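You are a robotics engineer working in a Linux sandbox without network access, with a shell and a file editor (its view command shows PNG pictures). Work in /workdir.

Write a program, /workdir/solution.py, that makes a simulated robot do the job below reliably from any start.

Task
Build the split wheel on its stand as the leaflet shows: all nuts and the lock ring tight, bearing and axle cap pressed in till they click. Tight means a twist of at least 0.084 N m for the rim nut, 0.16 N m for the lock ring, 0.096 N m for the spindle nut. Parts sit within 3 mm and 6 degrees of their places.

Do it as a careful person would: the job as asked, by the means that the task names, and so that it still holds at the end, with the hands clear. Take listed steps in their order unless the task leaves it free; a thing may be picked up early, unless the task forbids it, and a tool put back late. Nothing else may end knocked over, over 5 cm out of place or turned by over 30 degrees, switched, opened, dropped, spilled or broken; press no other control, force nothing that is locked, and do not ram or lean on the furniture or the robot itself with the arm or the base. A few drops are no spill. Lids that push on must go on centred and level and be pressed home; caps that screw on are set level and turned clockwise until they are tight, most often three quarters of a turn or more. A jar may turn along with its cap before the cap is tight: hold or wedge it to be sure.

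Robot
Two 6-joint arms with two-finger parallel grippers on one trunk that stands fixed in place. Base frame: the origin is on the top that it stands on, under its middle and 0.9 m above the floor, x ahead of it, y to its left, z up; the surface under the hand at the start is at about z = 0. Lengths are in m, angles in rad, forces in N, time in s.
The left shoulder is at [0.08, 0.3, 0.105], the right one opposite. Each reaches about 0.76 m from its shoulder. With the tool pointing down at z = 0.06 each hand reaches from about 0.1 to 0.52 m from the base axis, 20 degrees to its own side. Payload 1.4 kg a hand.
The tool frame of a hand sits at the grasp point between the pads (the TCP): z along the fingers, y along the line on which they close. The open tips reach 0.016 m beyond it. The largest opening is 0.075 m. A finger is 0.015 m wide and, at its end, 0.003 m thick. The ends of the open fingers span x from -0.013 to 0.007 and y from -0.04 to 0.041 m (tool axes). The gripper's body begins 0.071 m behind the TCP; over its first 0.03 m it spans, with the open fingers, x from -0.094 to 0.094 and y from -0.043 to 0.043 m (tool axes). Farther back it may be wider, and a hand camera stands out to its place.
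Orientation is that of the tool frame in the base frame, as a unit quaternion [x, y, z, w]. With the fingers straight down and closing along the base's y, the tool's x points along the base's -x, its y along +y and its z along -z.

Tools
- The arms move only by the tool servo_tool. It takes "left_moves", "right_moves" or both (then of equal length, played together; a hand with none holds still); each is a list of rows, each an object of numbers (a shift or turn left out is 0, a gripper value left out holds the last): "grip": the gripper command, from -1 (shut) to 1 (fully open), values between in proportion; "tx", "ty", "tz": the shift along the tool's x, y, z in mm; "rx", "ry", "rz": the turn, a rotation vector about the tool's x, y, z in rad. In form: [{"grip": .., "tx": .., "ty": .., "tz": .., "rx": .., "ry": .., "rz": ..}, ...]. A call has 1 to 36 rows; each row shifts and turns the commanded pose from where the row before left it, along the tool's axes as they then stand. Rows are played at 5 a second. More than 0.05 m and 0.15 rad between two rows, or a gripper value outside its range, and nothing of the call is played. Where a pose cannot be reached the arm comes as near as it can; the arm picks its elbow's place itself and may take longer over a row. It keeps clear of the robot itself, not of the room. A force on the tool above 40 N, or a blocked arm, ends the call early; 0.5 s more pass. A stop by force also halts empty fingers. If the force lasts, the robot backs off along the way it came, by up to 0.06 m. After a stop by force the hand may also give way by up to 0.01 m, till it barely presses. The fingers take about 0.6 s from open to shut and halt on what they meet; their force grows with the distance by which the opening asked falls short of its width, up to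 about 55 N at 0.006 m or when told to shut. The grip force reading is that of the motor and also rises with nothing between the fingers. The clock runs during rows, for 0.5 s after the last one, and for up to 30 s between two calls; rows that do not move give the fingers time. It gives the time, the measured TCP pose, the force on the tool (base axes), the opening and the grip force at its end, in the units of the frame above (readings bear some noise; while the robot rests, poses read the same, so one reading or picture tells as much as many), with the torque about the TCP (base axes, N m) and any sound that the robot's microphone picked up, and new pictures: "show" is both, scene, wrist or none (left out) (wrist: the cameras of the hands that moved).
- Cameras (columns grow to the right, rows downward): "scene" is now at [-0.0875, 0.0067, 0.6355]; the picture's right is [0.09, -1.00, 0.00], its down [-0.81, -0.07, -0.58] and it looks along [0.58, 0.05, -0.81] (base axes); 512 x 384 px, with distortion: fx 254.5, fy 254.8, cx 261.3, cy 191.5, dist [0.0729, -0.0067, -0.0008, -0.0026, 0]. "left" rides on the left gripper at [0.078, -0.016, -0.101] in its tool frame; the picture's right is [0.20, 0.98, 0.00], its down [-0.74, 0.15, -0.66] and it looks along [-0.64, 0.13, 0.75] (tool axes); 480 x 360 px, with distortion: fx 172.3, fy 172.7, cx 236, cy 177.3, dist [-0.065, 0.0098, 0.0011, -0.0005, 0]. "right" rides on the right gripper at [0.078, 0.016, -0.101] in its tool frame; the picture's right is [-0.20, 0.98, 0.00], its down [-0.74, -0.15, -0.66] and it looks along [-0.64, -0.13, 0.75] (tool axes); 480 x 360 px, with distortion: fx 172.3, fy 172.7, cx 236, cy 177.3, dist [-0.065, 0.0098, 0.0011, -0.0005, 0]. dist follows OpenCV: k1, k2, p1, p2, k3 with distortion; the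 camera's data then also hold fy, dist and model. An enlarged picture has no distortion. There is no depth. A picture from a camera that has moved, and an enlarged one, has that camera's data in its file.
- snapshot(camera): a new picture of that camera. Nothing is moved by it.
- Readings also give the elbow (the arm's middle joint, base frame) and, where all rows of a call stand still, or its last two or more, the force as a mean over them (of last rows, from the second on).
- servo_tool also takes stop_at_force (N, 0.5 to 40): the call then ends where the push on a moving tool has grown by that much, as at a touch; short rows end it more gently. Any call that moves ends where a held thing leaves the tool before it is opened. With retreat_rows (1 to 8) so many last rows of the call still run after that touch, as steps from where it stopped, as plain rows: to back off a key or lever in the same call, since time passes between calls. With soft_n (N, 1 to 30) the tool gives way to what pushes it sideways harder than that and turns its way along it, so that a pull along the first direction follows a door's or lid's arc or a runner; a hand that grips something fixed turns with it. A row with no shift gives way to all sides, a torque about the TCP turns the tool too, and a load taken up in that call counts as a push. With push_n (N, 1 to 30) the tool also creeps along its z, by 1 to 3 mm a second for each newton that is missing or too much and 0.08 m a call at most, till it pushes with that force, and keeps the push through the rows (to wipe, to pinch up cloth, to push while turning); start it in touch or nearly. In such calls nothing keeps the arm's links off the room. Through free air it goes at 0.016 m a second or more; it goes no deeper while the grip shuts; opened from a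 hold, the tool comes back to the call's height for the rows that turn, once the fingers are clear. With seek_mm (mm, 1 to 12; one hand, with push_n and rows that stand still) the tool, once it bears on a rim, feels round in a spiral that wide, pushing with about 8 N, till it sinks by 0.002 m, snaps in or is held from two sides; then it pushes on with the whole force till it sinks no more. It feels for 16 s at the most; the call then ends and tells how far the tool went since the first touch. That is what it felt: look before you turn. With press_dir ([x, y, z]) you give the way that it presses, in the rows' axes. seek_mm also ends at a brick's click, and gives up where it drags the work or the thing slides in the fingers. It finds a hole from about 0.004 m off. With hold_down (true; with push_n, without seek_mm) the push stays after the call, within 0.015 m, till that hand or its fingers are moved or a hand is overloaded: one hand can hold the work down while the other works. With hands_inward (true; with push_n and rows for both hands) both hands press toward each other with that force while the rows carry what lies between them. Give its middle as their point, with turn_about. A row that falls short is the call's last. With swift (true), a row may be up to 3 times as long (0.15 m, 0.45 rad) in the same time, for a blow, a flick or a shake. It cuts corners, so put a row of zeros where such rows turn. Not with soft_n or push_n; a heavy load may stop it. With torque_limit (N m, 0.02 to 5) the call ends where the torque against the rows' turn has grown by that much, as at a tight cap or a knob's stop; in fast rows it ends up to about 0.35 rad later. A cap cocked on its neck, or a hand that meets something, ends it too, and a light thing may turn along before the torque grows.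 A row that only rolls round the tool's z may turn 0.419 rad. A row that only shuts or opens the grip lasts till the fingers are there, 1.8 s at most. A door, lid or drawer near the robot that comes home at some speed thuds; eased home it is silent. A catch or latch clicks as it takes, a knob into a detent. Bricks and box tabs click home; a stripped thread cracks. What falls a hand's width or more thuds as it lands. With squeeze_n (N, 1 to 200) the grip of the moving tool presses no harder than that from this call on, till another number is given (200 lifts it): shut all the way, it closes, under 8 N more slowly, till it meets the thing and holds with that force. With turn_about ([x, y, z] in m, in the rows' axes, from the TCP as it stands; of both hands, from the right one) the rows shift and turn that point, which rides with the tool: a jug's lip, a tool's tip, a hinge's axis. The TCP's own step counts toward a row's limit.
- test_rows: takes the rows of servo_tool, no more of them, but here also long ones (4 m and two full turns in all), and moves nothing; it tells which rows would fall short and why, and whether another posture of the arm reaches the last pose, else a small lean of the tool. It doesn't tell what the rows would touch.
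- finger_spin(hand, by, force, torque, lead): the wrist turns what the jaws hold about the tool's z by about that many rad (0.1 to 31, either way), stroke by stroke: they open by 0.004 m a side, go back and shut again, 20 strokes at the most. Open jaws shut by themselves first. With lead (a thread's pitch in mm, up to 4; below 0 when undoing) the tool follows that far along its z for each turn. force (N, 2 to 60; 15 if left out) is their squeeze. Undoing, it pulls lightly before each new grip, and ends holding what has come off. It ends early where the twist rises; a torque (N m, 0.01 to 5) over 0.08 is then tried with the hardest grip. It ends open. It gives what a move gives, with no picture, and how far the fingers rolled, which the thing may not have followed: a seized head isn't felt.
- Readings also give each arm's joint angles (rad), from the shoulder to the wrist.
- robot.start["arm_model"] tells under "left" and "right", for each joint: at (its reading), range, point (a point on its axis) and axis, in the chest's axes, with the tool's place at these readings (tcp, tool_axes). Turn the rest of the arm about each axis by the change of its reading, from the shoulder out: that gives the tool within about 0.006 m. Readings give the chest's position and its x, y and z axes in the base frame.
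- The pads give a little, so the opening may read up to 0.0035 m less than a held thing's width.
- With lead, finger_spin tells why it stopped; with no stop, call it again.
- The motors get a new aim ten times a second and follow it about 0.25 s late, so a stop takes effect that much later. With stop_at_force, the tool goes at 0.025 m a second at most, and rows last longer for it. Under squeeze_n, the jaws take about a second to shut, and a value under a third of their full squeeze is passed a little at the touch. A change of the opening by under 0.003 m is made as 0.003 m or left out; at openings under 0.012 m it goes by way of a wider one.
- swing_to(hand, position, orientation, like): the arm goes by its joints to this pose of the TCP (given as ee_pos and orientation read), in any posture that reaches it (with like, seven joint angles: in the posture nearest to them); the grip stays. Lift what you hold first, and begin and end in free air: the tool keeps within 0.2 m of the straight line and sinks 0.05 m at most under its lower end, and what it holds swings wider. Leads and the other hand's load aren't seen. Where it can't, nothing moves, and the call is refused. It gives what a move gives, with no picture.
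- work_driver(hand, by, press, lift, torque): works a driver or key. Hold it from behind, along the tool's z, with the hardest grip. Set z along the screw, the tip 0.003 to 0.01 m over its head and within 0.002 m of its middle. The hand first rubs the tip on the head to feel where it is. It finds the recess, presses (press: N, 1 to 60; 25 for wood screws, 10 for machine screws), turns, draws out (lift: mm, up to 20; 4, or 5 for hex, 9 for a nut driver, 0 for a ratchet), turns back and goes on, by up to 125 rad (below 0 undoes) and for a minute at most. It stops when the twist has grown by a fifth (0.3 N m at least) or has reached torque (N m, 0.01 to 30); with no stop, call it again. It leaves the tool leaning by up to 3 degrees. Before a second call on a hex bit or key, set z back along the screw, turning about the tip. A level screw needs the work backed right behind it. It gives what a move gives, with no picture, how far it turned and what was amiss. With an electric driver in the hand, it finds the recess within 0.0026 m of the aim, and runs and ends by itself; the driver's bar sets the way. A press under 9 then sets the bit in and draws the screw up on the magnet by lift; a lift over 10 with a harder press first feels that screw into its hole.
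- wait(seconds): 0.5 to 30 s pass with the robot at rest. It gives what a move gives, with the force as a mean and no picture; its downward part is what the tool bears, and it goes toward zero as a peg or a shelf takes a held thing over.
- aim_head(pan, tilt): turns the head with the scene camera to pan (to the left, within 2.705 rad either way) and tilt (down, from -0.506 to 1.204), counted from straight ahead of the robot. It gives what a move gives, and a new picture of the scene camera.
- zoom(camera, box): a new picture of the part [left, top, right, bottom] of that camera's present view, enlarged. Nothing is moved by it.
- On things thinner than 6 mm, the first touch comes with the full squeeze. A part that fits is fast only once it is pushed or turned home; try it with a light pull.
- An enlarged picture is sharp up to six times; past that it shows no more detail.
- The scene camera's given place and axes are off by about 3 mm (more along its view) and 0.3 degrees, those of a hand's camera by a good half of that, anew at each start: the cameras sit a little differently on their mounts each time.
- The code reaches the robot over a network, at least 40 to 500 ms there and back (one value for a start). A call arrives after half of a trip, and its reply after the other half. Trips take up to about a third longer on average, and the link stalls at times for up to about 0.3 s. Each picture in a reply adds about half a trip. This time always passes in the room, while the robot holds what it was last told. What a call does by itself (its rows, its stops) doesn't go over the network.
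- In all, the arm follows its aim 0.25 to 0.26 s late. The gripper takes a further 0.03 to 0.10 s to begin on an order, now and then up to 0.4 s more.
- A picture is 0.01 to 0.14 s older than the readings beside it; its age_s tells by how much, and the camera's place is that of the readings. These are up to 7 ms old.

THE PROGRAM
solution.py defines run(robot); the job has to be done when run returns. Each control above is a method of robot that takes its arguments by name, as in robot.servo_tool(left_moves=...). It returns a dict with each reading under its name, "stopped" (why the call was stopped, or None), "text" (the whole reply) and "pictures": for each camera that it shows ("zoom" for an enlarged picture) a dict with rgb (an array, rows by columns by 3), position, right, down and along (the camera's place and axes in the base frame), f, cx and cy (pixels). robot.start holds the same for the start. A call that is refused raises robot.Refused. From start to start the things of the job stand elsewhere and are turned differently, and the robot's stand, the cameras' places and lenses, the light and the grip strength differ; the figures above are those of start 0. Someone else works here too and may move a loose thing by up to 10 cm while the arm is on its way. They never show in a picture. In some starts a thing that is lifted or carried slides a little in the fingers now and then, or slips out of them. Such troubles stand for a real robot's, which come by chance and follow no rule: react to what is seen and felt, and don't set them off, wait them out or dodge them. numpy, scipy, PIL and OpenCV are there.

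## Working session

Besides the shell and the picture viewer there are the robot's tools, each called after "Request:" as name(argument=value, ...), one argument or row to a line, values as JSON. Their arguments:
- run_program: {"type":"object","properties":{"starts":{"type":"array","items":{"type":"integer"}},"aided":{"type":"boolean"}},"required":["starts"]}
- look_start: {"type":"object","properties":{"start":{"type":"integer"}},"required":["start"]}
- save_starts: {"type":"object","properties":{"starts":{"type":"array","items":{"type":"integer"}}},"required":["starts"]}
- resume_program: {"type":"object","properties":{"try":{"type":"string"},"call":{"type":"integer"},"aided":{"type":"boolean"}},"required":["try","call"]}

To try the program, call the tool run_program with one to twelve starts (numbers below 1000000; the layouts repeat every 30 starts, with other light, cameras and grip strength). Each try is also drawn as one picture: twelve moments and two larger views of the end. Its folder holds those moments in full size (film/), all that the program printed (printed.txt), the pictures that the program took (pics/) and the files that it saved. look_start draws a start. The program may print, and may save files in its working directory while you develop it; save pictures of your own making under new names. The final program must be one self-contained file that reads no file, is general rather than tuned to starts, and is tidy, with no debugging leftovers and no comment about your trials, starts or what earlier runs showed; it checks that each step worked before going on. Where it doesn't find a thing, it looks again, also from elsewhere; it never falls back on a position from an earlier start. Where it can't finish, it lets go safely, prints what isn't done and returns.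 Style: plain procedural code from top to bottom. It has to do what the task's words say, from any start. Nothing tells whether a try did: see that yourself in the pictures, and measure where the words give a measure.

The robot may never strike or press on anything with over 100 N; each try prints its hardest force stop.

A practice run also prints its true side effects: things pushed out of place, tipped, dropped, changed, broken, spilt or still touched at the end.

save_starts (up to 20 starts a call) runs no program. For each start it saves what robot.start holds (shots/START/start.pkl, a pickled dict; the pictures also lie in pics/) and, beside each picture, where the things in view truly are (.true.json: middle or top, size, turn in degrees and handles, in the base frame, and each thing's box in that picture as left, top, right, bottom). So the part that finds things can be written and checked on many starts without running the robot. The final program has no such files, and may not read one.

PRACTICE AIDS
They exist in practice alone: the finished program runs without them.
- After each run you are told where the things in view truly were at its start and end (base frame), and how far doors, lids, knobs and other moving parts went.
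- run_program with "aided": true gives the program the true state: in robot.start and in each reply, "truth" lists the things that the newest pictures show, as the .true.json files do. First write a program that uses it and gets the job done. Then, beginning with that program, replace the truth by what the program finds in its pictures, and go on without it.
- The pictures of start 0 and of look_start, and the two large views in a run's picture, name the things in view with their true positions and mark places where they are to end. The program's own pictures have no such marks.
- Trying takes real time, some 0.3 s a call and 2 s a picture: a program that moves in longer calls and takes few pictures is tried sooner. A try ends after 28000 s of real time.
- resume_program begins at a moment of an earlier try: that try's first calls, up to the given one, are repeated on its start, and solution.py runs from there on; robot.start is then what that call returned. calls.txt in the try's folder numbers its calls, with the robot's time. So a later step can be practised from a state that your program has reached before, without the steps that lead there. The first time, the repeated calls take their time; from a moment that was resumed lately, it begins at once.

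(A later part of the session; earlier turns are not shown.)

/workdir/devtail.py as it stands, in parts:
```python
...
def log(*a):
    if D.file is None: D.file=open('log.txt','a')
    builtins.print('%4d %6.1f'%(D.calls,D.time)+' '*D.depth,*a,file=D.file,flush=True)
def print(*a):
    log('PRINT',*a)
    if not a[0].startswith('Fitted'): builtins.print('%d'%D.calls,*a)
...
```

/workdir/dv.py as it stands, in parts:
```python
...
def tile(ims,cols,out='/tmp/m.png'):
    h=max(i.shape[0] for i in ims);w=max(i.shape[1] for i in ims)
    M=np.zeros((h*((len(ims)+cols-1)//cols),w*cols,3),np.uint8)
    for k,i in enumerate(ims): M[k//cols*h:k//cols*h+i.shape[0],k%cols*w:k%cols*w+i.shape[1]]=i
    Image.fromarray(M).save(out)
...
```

Request:
run_program(
  starts=[0,1,2,3],
  aided=true,
)

```text
start 0: the program ran to its end; ended at 522 s after 302 calls; force stops 0; side effects: none; picture: runs/013_start0/film.png
truly, at the start (base frame, m): solid tyre middle [0.324, 0.294, 0.028], turned -90.0 degrees; outer rim middle [0.352, -0.178, 0.019], turned -90.0 degrees; rim washer middle [0.272, 0.422, 0.019], turned -90.0 degrees; rim washer middle [0.312, 0.422, 0.019], turned -90.0 degrees; rim washer middle [0.352, 0.422, 0.019], turned -90.0 degrees; disc spacer middle [0.244, -0.01, 0.013], turned -90.0 degrees; brake rotor middle [0.262, -0.279, 0.024], turned -90.0 degrees; spacer tube middle [0.24, -0.158, 0.028], turned -90.0 degrees; axle spacer middle [0.308, -0.07, 0.014], turned -90.0 degrees; wide washer middle [0.23, 0.176, 0.02], turned -90.0 degrees; rim nut middle [0.36, -0.018, 0.014], turned -90.0 degrees; rim nut middle [0.36, -0.062, 0.014], turned -90.0 degrees; rim nut middle [0.402, -0.018, 0.014], turned -90.0 degrees; rim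 nut middle [0.402, -0.062, 0.014], turned -90.0 degrees; lock ring middle [0.244, -0.08, 0.014], turned -90.0 degrees; hub bearing middle [0.308, -0.022, 0.013], turned -90.0 degrees
truly, at the end (base frame, m): solid tyre middle [0.314, 0.092, 0.047], turned -88.0 degrees; outer rim middle [0.314, 0.093, 0.069], turned -91.0 degrees; rim washer middle [0.35, 0.127, 0.069], turned -167.0 degrees; rim washer middle [0.278, 0.058, 0.069], turned -168.0 degrees; rim washer middle [0.349, 0.057, 0.069], turned -167.0 degrees; disc spacer middle [0.244, -0.01, 0.013], turned -90.0 degrees; brake rotor middle [0.262, -0.279, 0.024], turned -90.0 degrees; spacer tube middle [0.24, -0.158, 0.028], turned -90.0 degrees; axle spacer middle [0.308, -0.07, 0.014], turned -90.0 degrees; wide washer middle [0.23, 0.176, 0.02], turned -90.0 degrees; rim nut middle [0.36, -0.018, 0.014], turned -90.0 degrees; rim nut middle [0.36, -0.062, 0.014], turned -90.0 degrees; rim nut middle [0.35, 0.127, 0.075], turned -113.0 degrees; rim nut middle [0.402, -0.062, 0.014], turned -90.0 degrees; lock ring middle [0.244, -0.08, 0.014], turned -90.0 degrees; hub bearing middle [0.308, -0.022, 0.013], turned -90.0 degrees
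161 Trouble with the rim nut: it is not where it was.
234 Trouble with the rim nut: it is not where it was.
241 Trouble with the rim nut: it is not where it was.
259 Trouble with the rim nut: it is not where it was.
276 Trouble with the rim nut: it is not where it was.
292 Trouble with the rim nut: it is not where it was.
299 Trouble with the rim nut: it is not where it was.
301 Stopped, since the rim nut is nowhere to be seen. Not done: rim nut, rim nut, rim nut, disc spacer, brake rotor, lock ring, spacer tube, hub bearing, axle spacer, wide washer, spindle nut, axle cap.
end 302 522.3

start 1: the program ran to its end; ended at 898 s after 495 calls; force stops 0; side effects: none; picture: runs/013_start1/film.png
truly, at the start (base frame, m): solid tyre middle [0.324, 0.294, 0.028], turned -90.0 degrees; outer rim middle [0.352, -0.178, 0.019], turned -90.0 degrees; rim washer middle [0.272, 0.422, 0.019], turned -90.0 degrees; rim washer middle [0.312, 0.422, 0.019], turned -90.0 degrees; rim washer middle [0.352, 0.422, 0.019], turned -90.0 degrees; disc spacer middle [0.244, -0.01, 0.013], turned -90.0 degrees; brake rotor middle [0.262, -0.279, 0.024], turned -90.0 degrees; spacer tube middle [0.24, -0.158, 0.028], turned -90.0 degrees; axle spacer middle [0.308, -0.07, 0.014], turned -90.0 degrees; wide washer middle [0.23, 0.176, 0.02], turned -90.0 degrees; rim nut middle [0.36, -0.018, 0.014], turned -90.0 degrees; rim nut middle [0.36, -0.062, 0.014], turned -90.0 degrees; rim nut middle [0.402, -0.018, 0.014], turned -90.0 degrees; rim nut middle [0.402, -0.062, 0.014], turned -90.0 degrees; lock ring middle [0.244, -0.08, 0.014], turned -90.0 degrees; hub bearing middle [0.308, -0.022, 0.013], turned -90.0 degrees
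truly, at the end (base frame, m): solid tyre middle [0.314, 0.093, 0.047], turned -104.0 degrees; outer rim middle [0.313, 0.092, 0.069], turned -91.0 degrees; rim washer middle [0.278, 0.057, 0.069], turned -171.0 degrees; rim washer middle [0.279, 0.128, 0.069], turned -92.0 degrees; rim washer middle [0.35, 0.127, 0.069], turned -169.0 degrees; disc spacer middle [0.244, -0.01, 0.013], turned -90.0 degrees; brake rotor middle [0.262, -0.279, 0.024], turned -90.0 degrees; spacer tube middle [0.24, -0.158, 0.028], turned -90.0 degrees; axle spacer middle [0.308, -0.07, 0.014], turned -90.0 degrees; wide washer middle [0.23, 0.176, 0.02], turned -90.0 degrees; rim nut middle [0.279, 0.128, 0.075], turned -122.0 degrees; rim nut middle [0.278, 0.057, 0.075], turned -114.0 degrees; lock ring middle [0.244, -0.08, 0.014], turned -90.0 degrees; hub bearing middle [0.308, -0.022, 0.013], turned -90.0 degrees; spindle nut middle [0.234, 0.384, 0.014], turned 60.0 degrees; axle cap middle [0.402, 0.186, 0.016], turned -90.0 degrees
411 Trouble with the rim nut: it is not where it was.
418 Trouble with the rim nut: it is not where it was.
436 Trouble with the rim nut: it is not where it was.
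455 Trouble with the rim nut: it is not where it was.
473 Trouble with the rim nut: it is not where it was.
492 Trouble with the rim nut: it is not where it was.
494 Stopped, since the rim nut is nowhere to be seen. Not done: rim nut, disc spacer, brake rotor, lock ring, spacer tube, hub bearing, axle spacer, wide washer, spindle nut, axle cap.
end 495 897.8

start 2: the program ran to its end; ended at 866 s after 441 calls; force stops 0; side effects: none; picture: runs/013_start2/film.png
truly, at the start (base frame, m): solid tyre middle [0.324, 0.294, 0.028], turned -90.0 degrees; outer rim middle [0.352, -0.178, 0.019], turned -90.0 degrees; rim washer middle [0.272, 0.422, 0.019], turned -90.0 degrees; rim washer middle [0.312, 0.422, 0.019], turned -90.0 degrees; rim washer middle [0.352, 0.422, 0.019], turned -90.0 degrees; rim washer middle [0.392, 0.422, 0.019], turned -90.0 degrees; disc spacer middle [0.244, -0.01, 0.013], turned -90.0 degrees; brake rotor middle [0.262, -0.279, 0.024], turned -90.0 degrees; spacer tube middle [0.24, -0.158, 0.028], turned -90.0 degrees; axle spacer middle [0.308, -0.07, 0.014], turned -90.0 degrees; wide washer middle [0.23, 0.176, 0.02], turned -90.0 degrees; rim nut middle [0.36, -0.062, 0.014], turned -90.0 degrees; rim nut middle [0.402, -0.018, 0.014], turned -90.0 degrees; rim nut middle [0.402, -0.062, 0.014], turned -90.0 degrees; lock ring middle [0.244, -0.08, 0.014], turned -90.0 degrees; hub bearing middle [0.308, -0.022, 0.013], turned -90.0 degrees
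truly, at the end (base frame, m): solid tyre middle [0.314, 0.093, 0.047], turned -122.0 degrees; outer rim middle [0.314, 0.092, 0.069], turned -91.0 degrees; rim washer middle [0.279, 0.127, 0.069], turned -94.0 degrees; rim washer middle [0.35, 0.127, 0.069], turned -169.0 degrees; rim washer middle [0.278, 0.058, 0.069], turned -151.0 degrees; rim washer middle [0.349, 0.057, 0.069], turned 121.0 degrees; disc spacer middle [0.244, -0.01, 0.013], turned -90.0 degrees; brake rotor middle [0.262, -0.279, 0.024], turned -90.0 degrees; spacer tube middle [0.24, -0.158, 0.028], turned -90.0 degrees; axle spacer middle [0.308, -0.07, 0.014], turned -90.0 degrees; wide washer middle [0.23, 0.176, 0.02], turned -90.0 degrees; rim nut middle [0.279, 0.128, 0.075], turned -122.0 degrees; rim nut middle [0.35, 0.127, 0.075], turned -113.0 degrees; lock ring middle [0.244, -0.08, 0.014], turned -90.0 degrees; hub bearing middle [0.308, -0.022, 0.013], turned -90.0 degrees; spindle nut middle [0.234, 0.383, 0.014], turned 60.0 degrees
241 Trouble with the rim nut: it is not where it was.
373 Trouble with the rim nut: it is not where it was.
378 Trouble with the rim nut: it is not where it was.
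394 Trouble with the rim nut: it is not where it was.
401 Trouble with the rim nut: it is not where it was.
419 Trouble with the rim nut: it is not where it was.
438 Trouble with the rim nut: it is not where it was.
440 Stopped, since the rim nut is nowhere to be seen. Not done: rim nut, disc spacer, brake rotor, lock ring, spacer tube, hub bearing, axle spacer, wide washer, spindle nut, axle cap.
end 441 865.6

start 3: the program ran to its end; ended at 342 s after 209 calls; force stops 0; side effects: none; picture: runs/013_start3/film.png
truly, at the start (base frame, m): solid tyre middle [0.324, 0.294, 0.028], turned -90.0 degrees; outer rim middle [0.352, -0.178, 0.019], turned -90.0 degrees; rim washer middle [0.272, 0.422, 0.019], turned -90.0 degrees; rim washer middle [0.312, 0.422, 0.019], turned -90.0 degrees; rim washer middle [0.352, 0.422, 0.019], turned -90.0 degrees; disc spacer middle [0.244, -0.01, 0.013], turned -90.0 degrees; brake rotor middle [0.262, -0.279, 0.024], turned -90.0 degrees; spacer tube middle [0.24, -0.158, 0.028], turned -90.0 degrees; axle spacer middle [0.308, -0.07, 0.014], turned -90.0 degrees; wide washer middle [0.23, 0.176, 0.02], turned -90.0 degrees; rim nut middle [0.36, -0.062, 0.014], turned -90.0 degrees; rim nut middle [0.402, -0.018, 0.014], turned -90.0 degrees; rim nut middle [0.402, -0.062, 0.014], turned -90.0 degrees; lock ring middle [0.244, -0.08, 0.014], turned -90.0 degrees; hub bearing middle [0.308, -0.022, 0.013], turned -90.0 degrees; spindle nut middle [0.219, 0.114, 0.014], turned -90.0 degrees
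truly, at the end (base frame, m): solid tyre middle [0.314, 0.093, 0.047], turned -88.0 degrees; outer rim middle [0.314, 0.093, 0.069], turned -90.0 degrees; rim washer middle [0.349, 0.057, 0.069], turned -165.0 degrees; rim washer middle [0.278, 0.127, 0.069], turned -90.0 degrees; rim washer middle [0.349, 0.128, 0.069], turned -165.0 degrees; disc spacer middle [0.244, -0.01, 0.013], turned -90.0 degrees; brake rotor middle [0.262, -0.279, 0.024], turned -90.0 degrees; spacer tube middle [0.24, -0.158, 0.028], turned -90.0 degrees; axle spacer middle [0.308, -0.07, 0.014], turned -90.0 degrees; wide washer middle [0.23, 0.176, 0.02], turned -90.0 degrees; rim nut middle [0.402, -0.018, 0.014], turned -90.0 degrees; rim nut middle [0.402, -0.062, 0.014], turned -90.0 degrees; lock ring middle [0.244, -0.08, 0.014], turned -90.0 degrees; hub bearing middle [0.308, -0.022, 0.013], turned -90.0 degrees; spindle nut middle [0.235, 0.385, 0.014], turned 60.0 degrees; axle cap middle [0.402, 0.186, 0.016], turned -90.0 degrees
151 Trouble with the rim nut: it is not where it was.
158 Trouble with the rim nut: it is not where it was.
176 Trouble with the rim nut: it is not where it was.
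183 Trouble with the rim nut: it is not where it was.
199 Trouble with the rim nut: it is not where it was.
206 Trouble with the rim nut: it is not where it was.
208 Stopped, since the rim nut is nowhere to be seen. Not done: rim nut, rim nut, rim nut, rim nut, disc spacer, brake rotor, lock ring, spacer tube, hub bearing, axle spacer, wide washer, spindle nut, axle cap.
end 209 342.1
```

```bash
cd /workdir; awk '$1>=140 && $1<=162' runs/013_start3/log.txt | cut -c1-260; echo; awk '$1>=156 && $1<=164' runs/013_start0/log.txt | cut -c1-260
```

```text
 140  228.7  look m=0.93 n=202 dtool [0.24 0.22 -0.05 -0.01 0.01 0.00] | held m=0.82 n=83 d [-0.07 0.13 -0.00 -0.05 0.08 0.00]  
 140  228.7 DELIVER left rim washer
 140  228.7  =plan_goal left rim washer -> [349.3 64.5 68.0] yaw -75  
 141  235.0   > l 22  F [0.70 0.00 0.30] Tq [-0.01 0.01 -0.01] w 15.6 gf 59.9 z 106.5 q5,7 [1.4 -0.08]  
 141  235.0  =travel left [348.2 65.4 101.5] yaw -45 -> None miss [0.08 1.7 -4.7 0.15 0.28 0.15] lag [0.47 1.4 -2.0] 
 141  235.0  LINE_UP left rim washer 0.0178 0.0008
 142  235.0   look m=0.79 n=238 dtool [-0.18 0.47 0.19 -0.11 -0.04 0.15] | held m=0.73 n=83 d [0.00 0.00 0.09 -0.41 -0.33 -0.00]  
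 143  237.7    > l 7  F [-0.50 -0.40 -0.30] Tq [-0.03 0.02 0.00] w 15.6 gf 60.2 z 98.1 q5,7 [1.4 -0.08]  
 143  237.7   =move left [348.3 65.3 98.9] yaw -45 {'run_up': np.True_} -> None miss [-0.25 -0.06 0.83 -0.21 0.05 -0.35] lag [0.20 1.4 -1.2] 
 144  237.7   look m=0.75 n=212 dtool [-0.78 -0.34 0.18 0.04 0.03 -0.14] | held m=0.90 n=82 d [-0.01 -0.01 0.13 -0.24 -0.30 -0.00]  
 144  237.7  =line_up  -> None off [-0.53 -0.23 17.3 0.01 -0.32 -0.00] TRUTH [349.0 57.0 86.0] t1 y-165.0 
 144  237.7  SINK_TO left rim washer 0.0073 0.0037
 145  240.0    > l 5  F [-0.20 -0.20 0.40] Tq [0.01 0.03 -0.02] w 15.6 gf 60.1 z 87.7 q5,7 [1.3 -0.09]  
 145  240.0   =move left [348.4 65.2 88.3] yaw -45 0.005 -> None miss [0.31 -0.49 0.41 0.12 0.00 0.24] lag [0.43 0.99 -0.78] 
 146  240.0   look m=0.62 n=201 dtool [0.28 0.06 0.05 0.05 -0.02 0.06] | held m=0.89 n=66 d [0.06 0.06 -0.11 0.18 0.23 0.00]  
 146  240.0   sunk? True [-0.03 -0.58 0.48 -0.11 -0.21 0.00]
 146  240.0  =sink_to  -> True off [0.03 0.58 6.8 0.11 0.21 -0.00] TRUTH [349.0 57.0 76.0] t1 y-165.0 
 146  240.0  LET_GO left placed [349.3 64.5 68.0] yaw -75
 147  241.7    > l 2  F [0.00 -0.60 0.20] Tq [0.01 -0.04 -0.04] w 23.7 gf 0.1 z 86.6 q5,7 [1.3 -0.09]  
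 147  241.7   =move left [348.3 65.8 87.9] yaw -45 {'opening': 0.024} -> None miss [0.48 0.50 1.1 -0.06 0.15 0.00] lag [0.49 0.52 1.1] 
 147  241.7   WITHDRAW left
 148  243.7     > l 6  F [0.00 1.2 -0.40] Tq [0.00 -0.01 0.01] w 23.7 gf 0.1 z 110.3 q5,7 [1.4 -0.09]  
 148  243.7    =move left [347.9 65.3 110.8] yaw -45 -> None miss [-0.41 0.54 0.26 0.15 0.06 0.11] lag [-0.41 0.54 0.24] 
 149  243.7 look m=0.84 n=307 dtool [0.72 0.36 0.01 -0.04 -0.05 0.02] | rim washer m=0.85 n=74 d [0.11 0.16 -0.22 0.08 0.23 0.00] TRUTH [349.0 57.0 69.0] t0 y-165.0  
 149  243.7 RESULT rim washer [0.11 0.16 -0.22 -0.09 0.25 -75.0] TRUTH [349.0 57.0 69.0] t0 y-165.0
 149  243.7 PRINT Fitted: rim washer.
 149  243.7 CHECKPOINT rim nut
 149  243.7 =plan_carry rim nut rim nut -> plan left cost 2.5 pitch 10  
 149  243.7 TAKE rim nut plan left cost 2.5 pitch 10
 149  243.7  CALL_UP left
 149  243.7   PARK right
 150  248.2   > l 10  F [0.60 -1.3 -1.0] Tq [0.00 -0.03 -0.01] w 26.5 gf 0.1 z 47.7 q5,7 [1.0 -0.22]  
 150  248.2  =travel left [358.7 -8.1 50.0] yaw -59 0.027 -> None miss [-0.36 0.28 3.8 -0.27 -0.17 -0.20] lag [-0.33 0.29 3.8] 
 151  248.2  look m=0.94 n=266 dtool [0.80 1.2 -0.58 0.15 -0.09 0.09] | rim nut m=1.00 n=9 d [0.56 -0.26 0.00 0.00 0.00 -0.28] TRUTH [360.0 -18.0 14.0] t0 y-90.0  UNSEEN
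 151  248.2 PRINT Trouble with the rim nut: it is not where it was.
 151  248.2 BACK_OFF left
 152  249.9  > l 1  F [0.10 0.30 -0.60] Tq [-0.04 0.01 -0.02] w 34.6 gf 0.1 z 47.6 q5,7 [1.0 -0.22]  
 152  249.9  WITHDRAW left
 153  251.7    > l 5  F [-1.2 0.40 -0.30] Tq [-0.02 -0.03 0.00] w 34.6 gf 0.0 z 59.6 q5,7 [1.1 -0.22]  
 153  251.7   =move left [359.1 -7.5 61.5] yaw -59 -> None miss [0.22 0.06 3.9 -0.06 -0.09 0.01] lag [0.25 0.07 4.0] 
 153  251.7 LOCATE rim nut rim nut
 154  251.7  look m=0.86 n=256 dtool [0.01 -0.11 0.29 -0.01 0.07 -0.01]  
 154  251.7  find rim nut [360.2 -10.3 9.0] yaw 2 lean 0 TRUTH [360.0 -18.0 14.0] t0 y-90.0 1.6s
 154  251.7 =plan_carry rim nut rim nut -> plan left cost 2.6 pitch 10  
 154  251.7 TAKE rim nut plan left cost 2.6 pitch 10
 154  251.7  CALL_UP left
 154  251.7   PARK right
 155  256.2   > l 2  F [-0.20 -0.10 0.80] Tq [0.01 0.01 0.00] w 26.5 gf 0.1 z 51.2 q5,7 [1.1 -0.21]  
 155  256.2  =travel left [359.0 -8.3 50.0] yaw -58 0.027 -> None miss [-0.03 0.09 0.60 -0.29 -0.36 0.15] lag [-0.04 0.09 0.65] 
 156  256.2  look m=0.90 n=314 dtool [-0.40 -0.02 0.14 0.02 -0.07 -0.12] | rim nut m=0.92 n=24 d [-0.02 0.15 0.00 0.00 0.00 -0.65] TRUTH [360.0 -18.0 14.0] t0 y-90.0  
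 157  258.7   > l 6  F [0.20 -0.40 -0.30] Tq [0.03 0.01 -0.01] w 26.5 gf 0.0 z 29.8 q5,7 [0.95 -0.21]  
 157  258.7  =move left [359.0 -8.2 27.5] yaw -59 -> None miss [0.17 0.38 -0.50 0.28 0.31 -0.35] lag [0.10 0.55 0.14] 
 157  258.7  HOME_IN left rim nut 2 2.5 1.5
 158  258.7   look m=0.73 n=48 dtool [-0.31 -0.07 -0.02 -0.05 0.06 0.06] | rim nut m=0.00 n=0 d [0.00 0.00 0.00 0.00 0.00 0.00] TRUTH [402.0 -18.0 14.0] t0 y-90.0  UNSEEN
 158  258.7 PRINT Trouble with the rim nut: it is not where it was.
 158  258.7 BACK_OFF left
 159  260.3  > l 1  F [0.60 -0.20 0.10] Tq [0.04 0.02 -0.05] w 34.6 gf 0.1 z 29.7 q5,7 [0.95 -0.21]  
 159  260.3  WITHDRAW left
 160  262.6    > l 7  F [-0.70 0.80 -1.2] Tq [-0.02 -0.02 0.03] w 34.6 gf 0.0 z 56.2 q5,7 [1.1 -0.21]  
 160  262.6   =move left [358.3 -8.8 59.8] yaw -58 -> None miss [-0.31 -0.27 5.4 -0.21 -0.14 0.01] lag [-0.31 -0.17 6.1] 
 160  262.6 LOCATE rim nut rim nut
 160  262.6  PARK left
 161  269.9    > l 24  F [-0.80 -0.80 -0.50] Tq [-0.02 -0.02 0.00] w 74.6 gf 0.0 z 173.5 q5,7 [1.4 -0.02]  
 161  269.9   =travel left [170.0 470.0 170.0] yaw 57 0.075 -> None miss [-0.58 2.2 -1.8 -0.41 0.32 0.25] lag [-0.66 2.2 -1.8] 1.9s
 161  269.9  PARK right
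 162  271.1  > aim_head 0 {'pan': 0, 'tilt': 1.0} F [0.30 0.70 0.30] Tq [0.01 0.00 -0.02] w 74.6 gf 0.1 z 173.5 q5,7 [1.4 -0.02]  

 156  244.6   look m=0.68 n=171 dtool [-0.10 0.43 -0.09 -0.03 0.03 0.12] | held m=0.70 n=57 d [0.15 0.14 -0.23 0.25 0.31 -0.00]  
 156  244.6   sunk? True [-0.18 -0.63 3.1 -0.27 -0.58 0.00]
 156  244.6  =sink_to  -> True off [0.18 0.63 4.2 0.27 0.58 -0.00] TRUTH [349.0 58.0 74.0] t1 y-167.0 
 156  244.6  LET_GO left placed [348.6 59.8 68.0] yaw -75
 157  246.3    > l 2  F [0.30 -0.60 0.70] Tq [-0.01 0.02 -0.01] w 23.8 gf 0.0 z 86.9 q5,7 [1.3 -0.09]  
 157  246.3   =move left [347.4 61.4 84.6] yaw -45 {'opening': 0.024} -> None miss [0.23 -0.41 0.28 -0.04 -0.11 -0.00] lag [0.22 -0.42 0.32] 
 157  246.3   WITHDRAW left
 158  248.4     > l 7  F [-1.9 1.1 0.00] Tq [-0.05 -0.03 0.02] w 23.8 gf 0.0 z 120.2 q5,7 [1.5 -0.09]  
 158  248.4    =move left [347.2 61.8 116.3] yaw -45 -> None miss [0.50 -0.40 -1.3 0.13 0.32 0.02] lag [0.48 -0.41 -1.3] 
 159  248.4 look m=0.80 n=318 dtool [0.36 -0.32 0.29 -0.12 -0.11 -0.10] | rim washer m=0.81 n=73 d [0.01 0.35 -0.41 -0.34 -0.33 -0.00] TRUTH [349.0 57.0 69.0] t0 y-167.0  
 159  248.4 RESULT rim washer [0.01 0.35 -0.41 -0.07 -0.50 -74.9] TRUTH [349.0 57.0 69.0] t0 y-167.0
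 159  248.4 PRINT Fitted: rim washer.
 159  248.4 CHECKPOINT rim nut
 159  248.4 =plan_carry rim nut rim nut -> plan left cost 2.5 pitch 10  
 159  248.4 TAKE rim nut plan left cost 2.5 pitch 10
 159  248.4  CALL_UP left
 159  248.4   PARK right
 160  252.9   > l 10  F [-2.0 0.80 -1.3] Tq [-0.02 0.00 0.02] w 26.5 gf 0.0 z 53.7 q5,7 [1.1 -0.24]  
 160  252.9  =travel left [358.5 -12.8 50.0] yaw -60 0.027 -> None miss [-1.3 -2.4 1.4 -0.53 -0.20 -0.40] lag [-1.3 -2.4 1.5] 
 161  252.9  look m=0.81 n=260 dtool [0.60 0.81 -0.39 0.11 0.00 0.03] | rim nut m=0.50 n=6 d [-0.42 0.68 -0.01 0.00 0.00 0.29] TRUTH [360.0 -18.0 14.0] t0 y-90.0  UNSEEN
 161  252.9 PRINT Trouble with the rim nut: it is not where it was.
 161  252.9 BACK_OFF left
 162  254.4  > l 1  F [-0.40 0.20 0.90] Tq [0.04 -0.03 -0.05] w 34.7 gf 0.0 z 53.7 q5,7 [1.0 -0.24]  
 162  254.4  WITHDRAW left
 163  256.1    > l 5  F [0.40 -0.20 -0.60] Tq [-0.06 0.00 -0.03] w 34.7 gf 0.0 z 67.2 q5,7 [1.1 -0.24]  
 163  256.1   =move left [360.2 -9.7 64.2] yaw -60 -> None miss [0.24 -1.3 2.5 -0.41 -0.03 -0.17] lag [0.28 -1.2 2.5] 
 163  256.1 LOCATE rim nut rim nut
 164  256.1  look m=0.82 n=255 dtool [-0.43 0.02 -0.07 -0.09 -0.03 0.04]  
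 164  256.1  find rim nut [399.6 -13.3 11.7] yaw 2 lean 3 TRUTH [402.0 -18.0 14.0] t0 y-90.0 2.5s
 164  256.1 =plan_carry rim nut rim nut -> plan left cost 4.2 pitch 28  
 164  256.1 TAKE rim nut plan left cost 4.2 pitch 28
 164  256.1  CALL_UP left
 164  256.1   PARK right
```

```bash
cd /workdir && ls -l --time-style=full-iso solution.py runs/013_start*/log.txt runs/013_start*/s00*.jpg runs/013_start*/film.png | awk '{print $7,$9}'; python3 - <<'E'
exec(open('dv.py').read())
tile([cv2.resize(cv2.imread(f)[...,::-1],(480,360)) for f in ['runs/013_start3/v0151.jpg','runs/013_start3/v0158.jpg','runs/013_start0/v0234.jpg','runs/013_start1/v0411.jpg','runs/013_start2/v0241.jpg','runs/013_start2/v0373.jpg']],3)
E
```

```text
00:00:00.000000000 runs/013_start0/film.png
21:54:36.913456341 runs/013_start0/log.txt
21:01:25.090809712 runs/013_start0/s0013.jpg
00:00:00.000000000 runs/013_start1/film.png
22:39:31.885335313 runs/013_start1/log.txt
21:01:28.553599527 runs/013_start1/s0013.jpg
00:00:00.000000000 runs/013_start2/film.png
22:38:23.109338401 runs/013_start2/log.txt
21:01:31.989599372 runs/013_start2/s0013.jpg
00:00:00.000000000 runs/013_start3/film.png
21:28:12.377862274 runs/013_start3/log.txt
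21:01:31.141599410 runs/013_start3/s0013.jpg
20:58:39.353237712 solution.py
```

View /tmp/m.png

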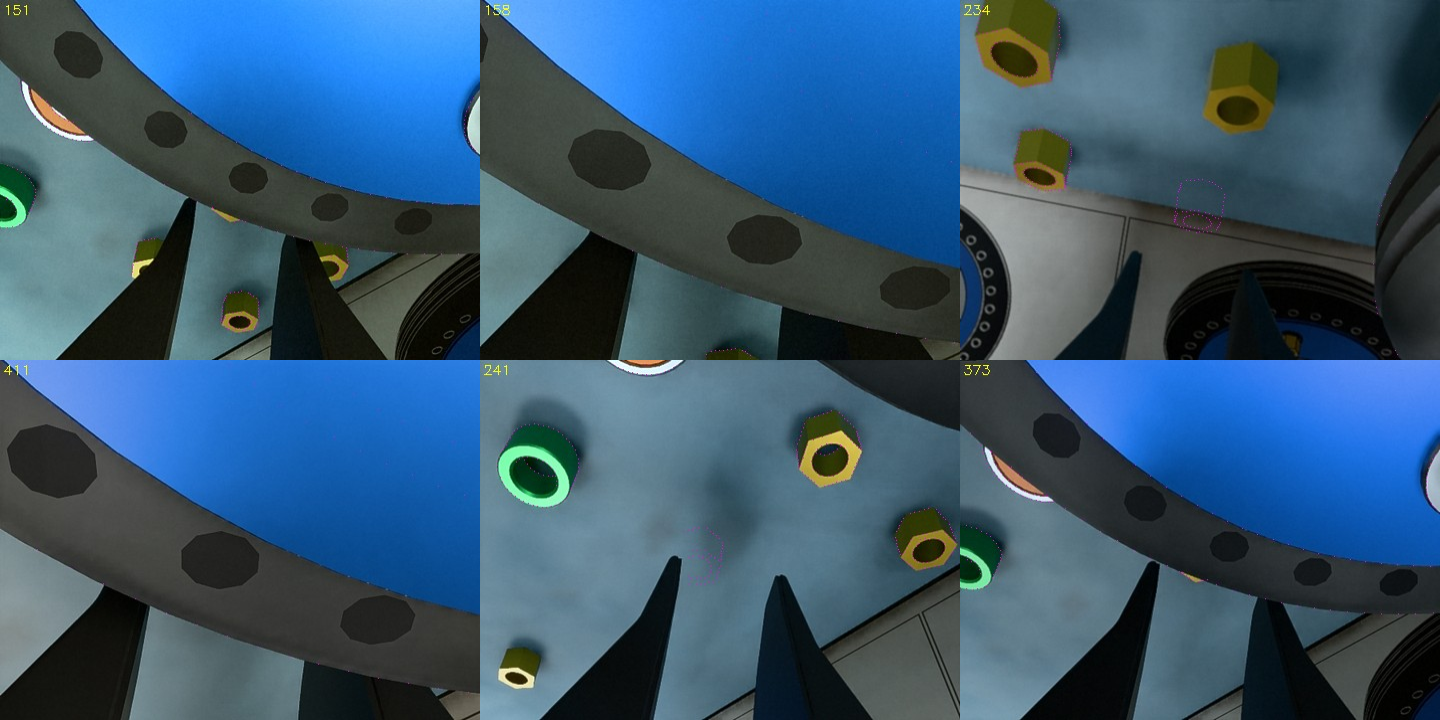

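```bash
cd /workdir && cat > an.py <<'E'
"""summary of a dev run: an.py RUN [starts]"""
import sys,glob,re
run=sys.argv[1];pat=sys.argv[2] if len(sys.argv)>2 else ''
for d in sorted(glob.glob(f'runs/{run}_start*'),key=lambda s:int(s.split('start')[1])):
    if pat and d.split('start')[1] not in pat.split(','): continue
    L=open(d+'/log.txt').read().split('\n');print('==',d)
    t0=0;c=dict();out=[]
    for l in L:
        m=re.match(r'\s*(\d+)\s+([\d.]+)\s+(.*)',l)
        if not m: continue
        n,t,x=int(m[1]),float(m[2]),m[3]
        if x.startswith('CHECKPOINT'): t0=t;n0=n;c={};notes=[];
        if not t0: continue
        for key,tag in(('FEEL_ROUND','feel'),('LINE_UP','lu'),('TURN_STROKE','str'),('HOME_IN','hi'),('TIGHTEN','tig'),('LOOK_FROM','far'),('LOCATE','loc'),('look','look'),('SHIFT','shift')):
            if x.startswith(key): c[tag]=c.get(tag,0)+1
        if 'MOVED' in x: c['mv']=c.get('mv',0)+1
        if 'UNPLACED' in x: c['unpl']=c.get('unpl',0)+1
        if x.startswith('=plan_carry') and '-> plan' in x: p=x.split('-> plan ')[1].split();notes.append('%s%s/%s'%(p[0][0],p[4],p[2]))
        if x.startswith('PRINT') and 'Fitted' not in x: notes.append('[%d %s]'%(n,x.split(': ')[-1][:28]))
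        if x.startswith('>') and 'stopped' in x and 'torque grew' not in x: notes.append('{%d %s}'%(n,x.split('stopped')[1][:70]))
        if x.startswith('>') and 'out of reach' in x: notes.append('{%d reach}'%n)
        if x.startswith('>') and 'heard' in x: notes.append('{%d %s}'%(n,x.split('heard')[1][:20]))
        if x.startswith('RESULT') or x.startswith('PRINT Stopped') or x.startswith('PRINT Job'):
            print('%4d %4.0f %-12s %3.0fs'%(n0,t0,x[7:].split(' [')[0][:12],t-t0),' '.join('%s%d'%kv for kv in c.items()),' '.join(notes))
E
python3 an.py 013
```

```text
== runs/013_start0
  18   30 spindle nut   28s shift1 look6 hi1 
  34   58 tyre          31s look10 hi1 lu2 l0/1.5
  55   88 outer rim     44s far1 look15 hi1 lu3 l28/2.2
  85  133 rim washer    30s look9 hi1 lu1 l0/0.9
 105  162 rim washer    28s look8 hi1 lu1 l0/0.9
 123  191 rim washer    29s look8 hi1 lu1 l0/1.2
 141  219 rim washer    29s look8 hi1 lu1 l0/1.0
 159  248 rim nut      152s look22 loc1 hi8 mv1 unpl1 lu1 feel1 str12 tig1 l10/2.5 [161 it is not where it was.] l28/4.2
 232  400 topped, sinc 115s look12 loc5 hi3 l35/4.6 [234 it is not where it was.] l10/2.5 [241 it is not where it was.] l10/2.5 [259 it is not where it was.] l10/2.5 [276 it is not where it was.] l10/2.5 [292 it is not where it was.] l10/2.6 [299 it is not where it was.] [301 rim nut, rim nut, rim nut, d]
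== runs/013_start1
  18   32 spindle nut   26s shift1 look5 hi1 
  32   57 tyre          45s look14 hi1 lu2 l0/1.3
  61  102 outer rim     38s far1 look13 hi1 lu3 l28/2.2
  87  140 rim washer    31s look9 hi1 lu1 l0/0.9
 107  171 rim washer    33s look9 hi1 lu1 l0/0.9
 127  204 rim washer    31s look9 hi1 lu1 l0/1.1
 147  234 rim washer    28s look7 hi1 lu1 l0/1.0
 163  263 rim nut      136s look18 hi7 lu1 str12 tig1 l10/2.4
 228  399 rim nut      199s look35 hi11 lu1 str18 tig1 l35/4.1
 335  598 rim nut      153s look23 hi9 unpl1 lu1 str12 tig1 l35/4.4
 407  751 topped, sinc 140s look15 hi6 loc5 unpl3 l10/2.5 [411 it is not where it was.] l10/2.6 [418 it is not where it was.] l10/2.4 [436 it is not where it was.] l10/2.4 [455 it is not where it was.] l10/2.4 [473 it is not where it was.] l10/2.4 [492 it is not where it was.] [494 rim nut, disc spacer, brake ]
== runs/013_start2
  18   34 spindle nut   34s shift1 look7 hi1 
  36   67 tyre          46s look14 hi1 lu2 l10/1.7
  65  114 outer rim     50s look16 hi1 lu3 l28/2.2
  97  163 rim washer    30s look8 hi1 lu1 l0/1.0
 115  194 rim washer    37s look10 hi1 lu1 l0/1.0
 137  230 rim washer    30s look8 hi1 lu1 l0/1.1
 155  261 rim washer    37s look9 hi1 lu1 l0/1.3
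 175  298 rim nut      143s look17 hi7 lu1 str12 tig1 l35/4.1
 239  441 rim nut      158s look21 loc1 hi7 unpl1 lu1 str12 tig1 l10/2.4 [241 it is not where it was.] l22/3.0
 310  598 rim nut      142s look17 hi8 unpl1 lu1 str12 tig1 l35/4.6
 371  741 topped, sinc 118s look12 loc5 hi3 unpl2 l10/2.5 [373 it is not where it was.] l10/2.6 [378 it is not where it was.] l10/2.5 [394 it is not where it was.] l10/2.6 [401 it is not where it was.] l10/2.5 [419 it is not where it was.] l10/2.5 [438 it is not where it was.] [440 rim nut, disc spacer, brake ]
== runs/013_start3
  18   32 spindle nut   27s shift1 look5 hi1 
  32   58 tyre          31s look10 hi1 lu2 l0/1.5
  53   90 outer rim     46s far1 look15 hi1 lu3 l28/2.2
  83  136 rim washer    25s look7 hi1 lu1 l0/0.9
  99  161 rim washer    28s look7 hi1 lu1 l0/1.0
 115  190 rim washer    28s look8 hi1 lu1 l0/1.1
 133  217 rim washer    26s look7 hi1 lu1 l0/1.0
 149  244 topped, sinc  91s look13 loc5 hi4 l10/2.5 [151 it is not where it was.] l10/2.6 [158 it is not where it was.] l10/2.5 [176 it is not where it was.] l10/2.6 [183 it is not where it was.] l10/2.5 [199 it is not where it was.] l10/2.6 [206 it is not where it was.] [208 rim nut, rim nut, rim nut, r]
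```

```bash
cd /workdir && n=$(grep -m1 SCREW_DOWN runs/013_start1/log.txt | awk '{print $1}'); awk -v n=$n '$1>=n-12 && $1<=n+62' runs/013_start1/log.txt | grep -vE "=swing|TURN_STROKE|=move" | sed -E "s/\{'swift'[^}]*\}//; s/q5,7.*\]  ?//" | cut -c1-215
```

```text
 168  271.2  > l 1 {'squeeze_n': 200} F [-0.10 -1.4 0.90] Tq [0.03 -0.02 0.04] w 12.0 gf 56.3 z 34.8 
 169  273.3   > l 7  F [0.60 0.00 -0.60] Tq [0.03 -0.02 0.01] w 12.0 gf 56.4 z 62.3 
 170  273.3  look m=1.00 n=121 dtool [0.10 0.05 0.15 0.02 0.04 -0.00] | held m=0.98 n=87 d [0.09 0.06 0.03 0.03 0.02 0.02]  
 170  273.3 DELIVER left rim nut
 170  273.3  =plan_goal left rim nut -> [349.8 129.5 70.0] yaw 60  
 171  278.6   > l 17  F [1.7 -1.8 0.80] Tq [-0.01 0.02 -0.03] w 12.0 gf 55.6 z 109.4 
 171  278.6  =travel left [347.5 129.4 107.3] yaw -0 -> None miss [2.0 0.86 1.4 0.10 -0.15 0.27] lag [0.64 2.6 3.8] 
 171  278.6  LINE_UP left rim nut 0.0158 0.0008
 172  278.6   look m=0.89 n=280 dtool [0.08 0.06 -0.08 -0.05 0.05 0.06] | held m=0.99 n=87 d [-0.02 0.02 -0.03 0.03 0.20 0.13]  
 173  281.4    > l 8  F [-0.10 0.10 0.30] Tq [0.01 -0.03 0.00] w 12.0 gf 56.3 z 110.3 
 174  281.4   look m=0.86 n=281 dtool [-0.22 -0.75 -0.06 -0.03 -0.06 -0.09] | held m=0.98 n=87 d [-0.00 -0.00 -0.01 0.00 0.03 0.01]  
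 174  281.4  =line_up  -> None off [0.48 0.35 17.6 0.36 -0.44 0.00] TRUTH [349.0 128.0 93.0] t1 y-30.0 
 174  281.4  SINK_TO left rim nut 0.0053 0.0037
 175  283.6    > l 5  F [0.50 0.20 1.0] Tq [-0.02 0.05 0.02] w 12.0 gf 56.3 z 99.9 
 176  283.6   look m=0.87 n=276 dtool [-0.20 0.37 0.24 0.07 -0.08 -0.06] | held m=0.98 n=84 d [0.03 -0.02 -0.01 -0.01 -0.24 -0.05]  
 176  283.6   sunk? True [-0.12 0.10 -2.0 0.16 0.29 -0.00]
 176  283.6  =sink_to  -> True off [0.12 -0.10 7.3 -0.16 -0.29 0.00] TRUTH [349.0 128.0 82.0] t0 y-30.0 
 177  286.3   > l 8  F [0.10 -0.10 2.1] Tq [0.09 0.06 -0.01] w 12.0 gf 56.2 z 99.5 
 177  286.3  LET_GO left placed [349.8 129.5 77.4] yaw 0
 178  287.4    > l 2  F [-0.70 1.0 -1.2] Tq [0.01 0.00 -0.02] w 20.0 gf 0.1 z 97.6 
 178  287.4   WITHDRAW left
 179  289.3     > l 6  F [-0.80 0.80 -0.30] Tq [0.00 0.05 0.02] w 20.0 gf 0.0 z 118.7 
 180  289.3 look m=0.83 n=477 dtool [0.50 0.55 -0.07 0.16 0.07 0.18] | rim nut m=0.91 n=139 d [-0.11 0.00 0.34 -0.26 -0.25 0.99] TRUTH [349.0 128.0 82.0] t0 y-89.0  
 180  289.3 SCREW_DOWN rim nut rim nut
 180  289.3  =plan_strokes rim nut rim nut -> strokes left [16.0 60.0 -120.0]  
 180  289.3  CALL_UP left
 180  289.3   PARK right
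 181  296.1   > l 23  F [-0.30 -0.20 0.30] Tq [0.00 0.00 0.02] w 25.1 gf 0.0 z 112.8 
 181  296.1  =travel left [348.1 126.3 110.4] yaw 61 0.025 -> None miss [0.44 2.6 0.72 -0.08 -0.22 -0.01] lag [0.48 2.7 0.75] 
 181  296.1  HOME_IN left rim nut 2 2.5 1.3
 182  296.1   look m=0.86 n=383 dtool [-0.23 0.13 -0.12 -0.31 0.09 -0.01] | rim nut m=0.97 n=142 d [0.02 -0.01 -0.43 0.09 -0.01 0.07] TRUTH [349.0 128.0 82.0] t0 y-89.0  
 183  298.1    > l 5  F [1.9 -1.5 1.1] Tq [-0.02 0.03 -0.06] w 25.1 gf 0.1 z 99.7 
 184  298.1   look m=0.82 n=391 dtool [-0.45 -0.67 -0.09 -0.04 0.08 -0.03] | rim nut m=0.97 n=156 d [-0.02 -0.00 -0.02 0.07 -0.05 -0.29] TRUTH [349.0 128.0 82.0] t0 y-89.0  
 185  302.0    > l 14  F [-2.4 1.7 -0.10] Tq [0.02 -0.04 0.03] w 12.2 gf 30.0 z 97.8 
 186  304.6   > l 10  F [-1.0 1.4 -0.60] Tq [-0.02 0.00 -0.02] w 25.2 gf 0.1 z 98.2 
 187  307.9    > l 13  F [1.2 -1.7 0.20] Tq [0.11 -0.03 0.01] w 12.2 gf 29.5 z 97.8 
 188  310.5   > l 10  F [-1.6 2.0 0.10] Tq [-0.01 -0.01 -0.01] w 25.2 gf 0.0 z 98.1 
 189  314.2    > l 13  F [-1.3 -0.10 0.00] Tq [0.02 0.04 0.00] w 12.2 gf 29.1 z 97.8 
 190  317.2   > l 10  F [0.90 -1.4 0.00] Tq [0.03 0.00 0.01] w 25.2 gf 0.1 z 97.7 
 191  321.3    > l 13  F [-0.50 0.80 -0.20] Tq [-0.05 -0.08 0.05] w 12.2 gf 27.7 z 96.9 
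 192  324.0   > l 10  F [-2.1 1.6 -1.1] Tq [0.04 -0.01 -0.01] w 25.2 gf 0.0 z 95.9 
 192  324.0  HOME_IN left rim nut 2 2.5 1.3
 193  324.0   look m=0.83 n=384 dtool [1.2 0.54 0.63 -0.09 -0.04 0.03] | rim nut m=0.97 n=156 d [-0.03 -0.01 -0.07 0.10 -0.04 0.19] TRUTH [349.0 128.0 80.0] t0 y-90.0  
 194  327.8    > l 13  F [-1.9 0.10 0.50] Tq [-0.03 -0.11 0.05] w 12.2 gf 29.3 z 95.7 
 195  330.5   > l 10  F [-1.3 0.60 -0.60] Tq [-0.05 -0.01 -0.02] w 25.2 gf 0.2 z 96.6 
 196  333.9    > l 14  F [-2.6 0.80 -0.10] Tq [-0.01 -0.05 0.02] w 12.2 gf 28.0 z 96.1 
 197  336.6   > l 10  F [-0.70 1.4 -1.1] Tq [0.04 -0.02 -0.03] w 25.2 gf 0.1 z 94.9 
 198  340.6    > l 13  F [-1.9 0.10 -0.10] Tq [-0.01 -0.07 0.01] w 12.2 gf 29.6 z 94.7 
 199  343.7   > l 10  F [-0.60 1.0 -0.80] Tq [0.00 0.01 0.01] w 25.2 gf 0.1 z 94.8 
 200  346.9    > l 13  F [-2.0 1.4 0.20] Tq [-0.08 0.03 0.04] w 12.2 gf 30.2 z 94.3 
 201  349.6   > l 10  F [0.80 0.40 0.50] Tq [0.01 0.02 -0.07] w 25.2 gf 0.1 z 93.5 
 201  349.6  HOME_IN left rim nut 2 2.5 1.3
 202  349.6   look m=0.85 n=385 dtool [-0.92 -0.03 -0.13 0.08 0.01 0.02] | rim nut m=0.99 n=156 d [-0.04 -0.01 -0.01 0.06 -0.03 -0.02] TRUTH [350.0 127.0 77.0] t0 y-90.0  
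 203  354.1    > l 13  F [-0.60 1.0 -0.20] Tq [0.07 0.07 0.01] w 12.2 gf 29.2 z 93.4 
 204  356.7   > l 10  F [-2.0 2.1 -0.80] Tq [-0.01 0.01 0.00] w 25.2 gf 0.1 z 92.5 
 204  356.7  HOME_IN left rim nut 2 2.5 1.3
 205  356.7   look m=0.83 n=375 dtool [-0.43 -0.05 0.08 -0.00 0.02 -0.02] | rim nut m=0.99 n=156 d [-0.06 -0.01 0.12 0.08 -0.05 0.13] TRUTH [350.0 127.0 77.0] t0 y91.0  
 206  359.3    > l 6  F [0.10 0.10 1.5] Tq [-0.08 -0.08 0.01] w 12.0 gf 55.8 z 92.8 
 207  364.3    > l 22  F [-0.90 0.30 0.30] Tq [-0.04 -0.08 0.02] w 12.2 gf 29.2 z 92.5 
 208  367.1   > l 10  F [-1.9 0.90 -0.90] Tq [-0.02 -0.02 -0.01] w 25.2 gf 0.1 z 93.9 
 208  367.1  HOME_IN left rim nut 2 2.5 1.3
 209  367.1   look m=0.86 n=370 dtool [1.6 0.41 0.36 -0.13 -0.02 -0.07] | rim nut m=0.94 n=155 d [-0.17 0.02 0.01 0.09 -0.11 0.36] TRUTH [349.0 128.0 76.0] t0 y-90.0  
 210  369.8    > l 8  F [0.70 -0.10 1.6] Tq [0.01 0.02 0.02] w 25.2 gf 0.0 z 92.3 
 211  369.8   look m=0.85 n=371 dtool [-1.5 -0.89 -0.49 0.11 0.05 -0.04] | rim nut m=0.94 n=156 d [-0.12 0.01 0.10 0.09 -0.08 0.09] TRUTH [349.0 128.0 76.0] t0 y-90.0  
 212  372.1    > l 6  F [1.3 -1.2 0.30] Tq [0.03 -0.04 -0.03] w 12.0 gf 55.4 z 92.7 
 213  377.1    > l 22  F [-2.4 1.2 0.50] Tq [-0.03 -0.09 0.03] w 12.2 gf 29.5 z 91.9 
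 214  379.8   > l 10  F [-2.0 0.50 -0.40] Tq [0.00 -0.02 -0.04] w 25.2 gf 0.0 z 92.0 
 214  379.8  HOME_IN left rim nut 2 2.5 1.3
 215  379.8   look m=0.87 n=365 dtool [0.86 0.66 0.05 -0.09 -0.03 -0.04] | rim nut m=0.97 n=147 d [-0.12 0.00 -0.17 0.09 -0.08 -1.2] TRUTH [349.0 128.0 75.0] t0 y90.0  
 216  382.6    > l 9  F [-0.10 0.00 -0.50] Tq [0.04 -0.01 0.04] w 25.2 gf 0.1 z 93.4 
 217  382.6   look m=0.86 n=352 dtool [-0.73 -0.89 0.11 0.12 -0.00 0.01] | rim nut m=0.96 n=145 d [-0.09 -0.00 0.07 0.09 -0.09 0.36] TRUTH [349.0 128.0 75.0] t0 y90.0  
 218  385.4    > l 8  F [1.5 0.50 1.2] Tq [0.01 -0.01 0.03] w 25.2 gf 0.1 z 92.4 
 219  385.4   look m=0.84 n=354 dtool [0.13 0.36 -0.22 -0.08 0.10 -0.01] | rim nut m=0.93 n=147 d [-0.06 -0.01 0.13 0.10 -0.06 0.33] TRUTH [349.0 128.0 75.0] t0 y90.0  
 220  387.9    > l 6  F [2.3 -2.1 1.5] Tq [0.18 0.16 0.07] w 11.9 gf 55.8 z 93.0 
 221  391.8    > l 22  F [1.0 0.20 0.20] Tq [0.04 -0.05 -0.07] w 12.2 gf 29.6 z 93.5 stopped in row 16 (left hand): the torque grew by the amount asked; the commanded pose is now the measured one stopped in row 16 (
 221  391.8   TIGHTEN left rim nut strokes left [16.0 60.0 -120.0]
 222  392.8     > l 2  F [-2.7 0.80 -0.30] Tq [-0.07 -0.04 0.18] w 12.0 gf 56.0 z 93.3 
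 223  393.8     > l 2  F [-0.90 -0.80 -0.70] Tq [-0.01 0.05 0.19] w 12.0 gf 56.0 z 93.4 
 224  394.9     > l 2  F [-0.40 0.10 -0.90] Tq [-0.02 0.06 0.19] w 12.0 gf 55.8 z 93.2 
 225  395.9     > l 2  F [0.70 -0.90 0.80] Tq [0.09 0.21 0.28] w 12.0 gf 56.2 z 93.2 
 226  397.2   > l 3  F [-0.20 -0.40 0.80] Tq [-0.03 0.03 -0.03] w 25.1 gf 0.0 z 92.2 
 226  397.2  WITHDRAW left
 227  399.1    > l 6  F [0.10 -0.70 -0.60] Tq [-0.04 -0.02 -0.01] w 25.1 gf 0.0 z 114.2 
 228  399.1  look m=0.80 n=328 dtool [0.19 1.5 -0.17 0.13 -0.04 0.21] | rim nut m=0.96 n=133 d [0.06 0.02 0.28 -0.11 -0.01 0.71] TRUTH [350.0 127.0 75.0] t0 y-49.0  
 228  399.1 =screw_down  -> None off [0.06 0.02 0.37 -0.11 0.03 41.2] TRUTH [350.0 127.0 75.0] t0 y-49.0 
 228  399.1 RESULT rim nut [0.06 0.02 0.37 -0.11 0.03 41.2] TRUTH [350.0 127.0 75.0] t0 y-49.0
 228  399.1 PRINT Fitted: rim nut.
 228  399.1 CHECKPOINT rim nut
 228  399.1 =plan_carry rim nut rim nut -> plan left cost 4.1 pitch 35  
 228  399.1 TAKE rim nut plan left cost 4.1 pitch 35
 228  399.1  CALL_UP left
 228  399.1   PARK right
 229  404.9   > l 18  F [0.50 0.40 0.40] Tq [0.08 -0.01 0.00] w 28.0 gf 0.0 z 65.1 
 229  404.9  =travel left [394.6 -59.7 50.1] yaw -2 0.027 -> None miss [-0.55 0.12 -4.9 0.61 0.17 -0.13] lag [-0.62 0.01 -5.1] 
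 230  404.9  look m=0.98 n=213 dtool [0.61 0.57 0.87 0.03 -0.05 0.01] | rim nut m=0.95 n=80 d [0.10 -0.25 -0.01 0.00 0.00 2.3] TRUTH [402.0 -62.0 14.0] t0 y-90.0  
 231  407.3   > l 7  F [0.10 0.10 1.2] Tq [0.00 0.01 -0.01] w 28.0 gf 0.1 z 36.3 
 231  407.3  HOME_IN left rim nut 2 2.5 1.5
 232  407.3   look m=0.97 n=215 dtool [0.73 0.04 -0.35 0.07 -0.00 0.03] | rim nut m=0.97 n=156 d [-0.37 0.09 0.07 0.00 0.00 -0.97] TRUTH [402.0 -62.0 14.0] t0 y-90.0  
 233  408.7  > l 1 {'squeeze_n': 200} F [-0.10 0.30 0.00] Tq [0.00 0.05 0.00] w 11.9 gf 55.7 z 36.3 
 234  410.7   > l 7  F [-0.80 -0.90 0.20] Tq [0.00 -0.01 -0.03] w 11.9 gf 56.0 z 54.7 
 235  410.7  look m=1.00 n=47 dtool [-0.67 0.05 -0.33 -0.04 0.02 0.02] | held m=1.00 n=81 d [0.02 0.09 0.14 -0.02 -0.14 0.05]  
 235  410.7 DELIVER left rim nut
 235  410.7  =plan_goal left rim nut -> [279.0 58.9 70.0] yaw -15  
 236  414.4   > l 10  F [0.20 -0.50 0.80] Tq [-0.02 -0.01 0.02] w 11.9 gf 55.6 z 116.1 
 236  414.4  =travel left [272.3 60.6 106.2] yaw -15 -> None miss [-1.5 -2.4 -0.86 0.08 0.41 -0.23] lag [-1.2 -0.90 1.0] 
 236  414.4  LINE_UP left rim nut 0.0158 0.0008
 237  414.4   look m=0.74 n=317 dtool [0.57 -1.3 -0.30 0.05 0.04 0.01] | held m=1.00 n=81 d [0.03 -0.00 0.01 -0.05 -0.19 -0.09]  
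 238  417.4    > l 8  F [-1.0 0.80 -0.30] Tq [0.00 -0.01 0.01] w 11.9 gf 56.1 z 113.1 
 239  417.4   look m=0.78 n=324 dtool [-0.40 -0.56 -0.21 -0.02 0.02 -0.02] | held m=1.00 n=80 d [-0.01 0.03 -0.01 0.03 0.11 -0.01]  
 240  420.4    > l 8  F [-0.40 0.00 0.30] Tq [0.01 0.03 -0.01] w 11.9 gf 55.7 z 115.3 
 241  420.4   look m=0.75 n=332 dtool [0.18 0.08 0.12 0.04 -0.04 0.02] | held m=0.96 n=81 d [0.03 -0.04 0.01 -0.08 -0.28 0.02]  
 242  423.3    > l 8  F [-0.30 -0.60 -0.20] Tq [0.00 0.03 0.01] w 11.9 gf 56.2 z 112.6 
```

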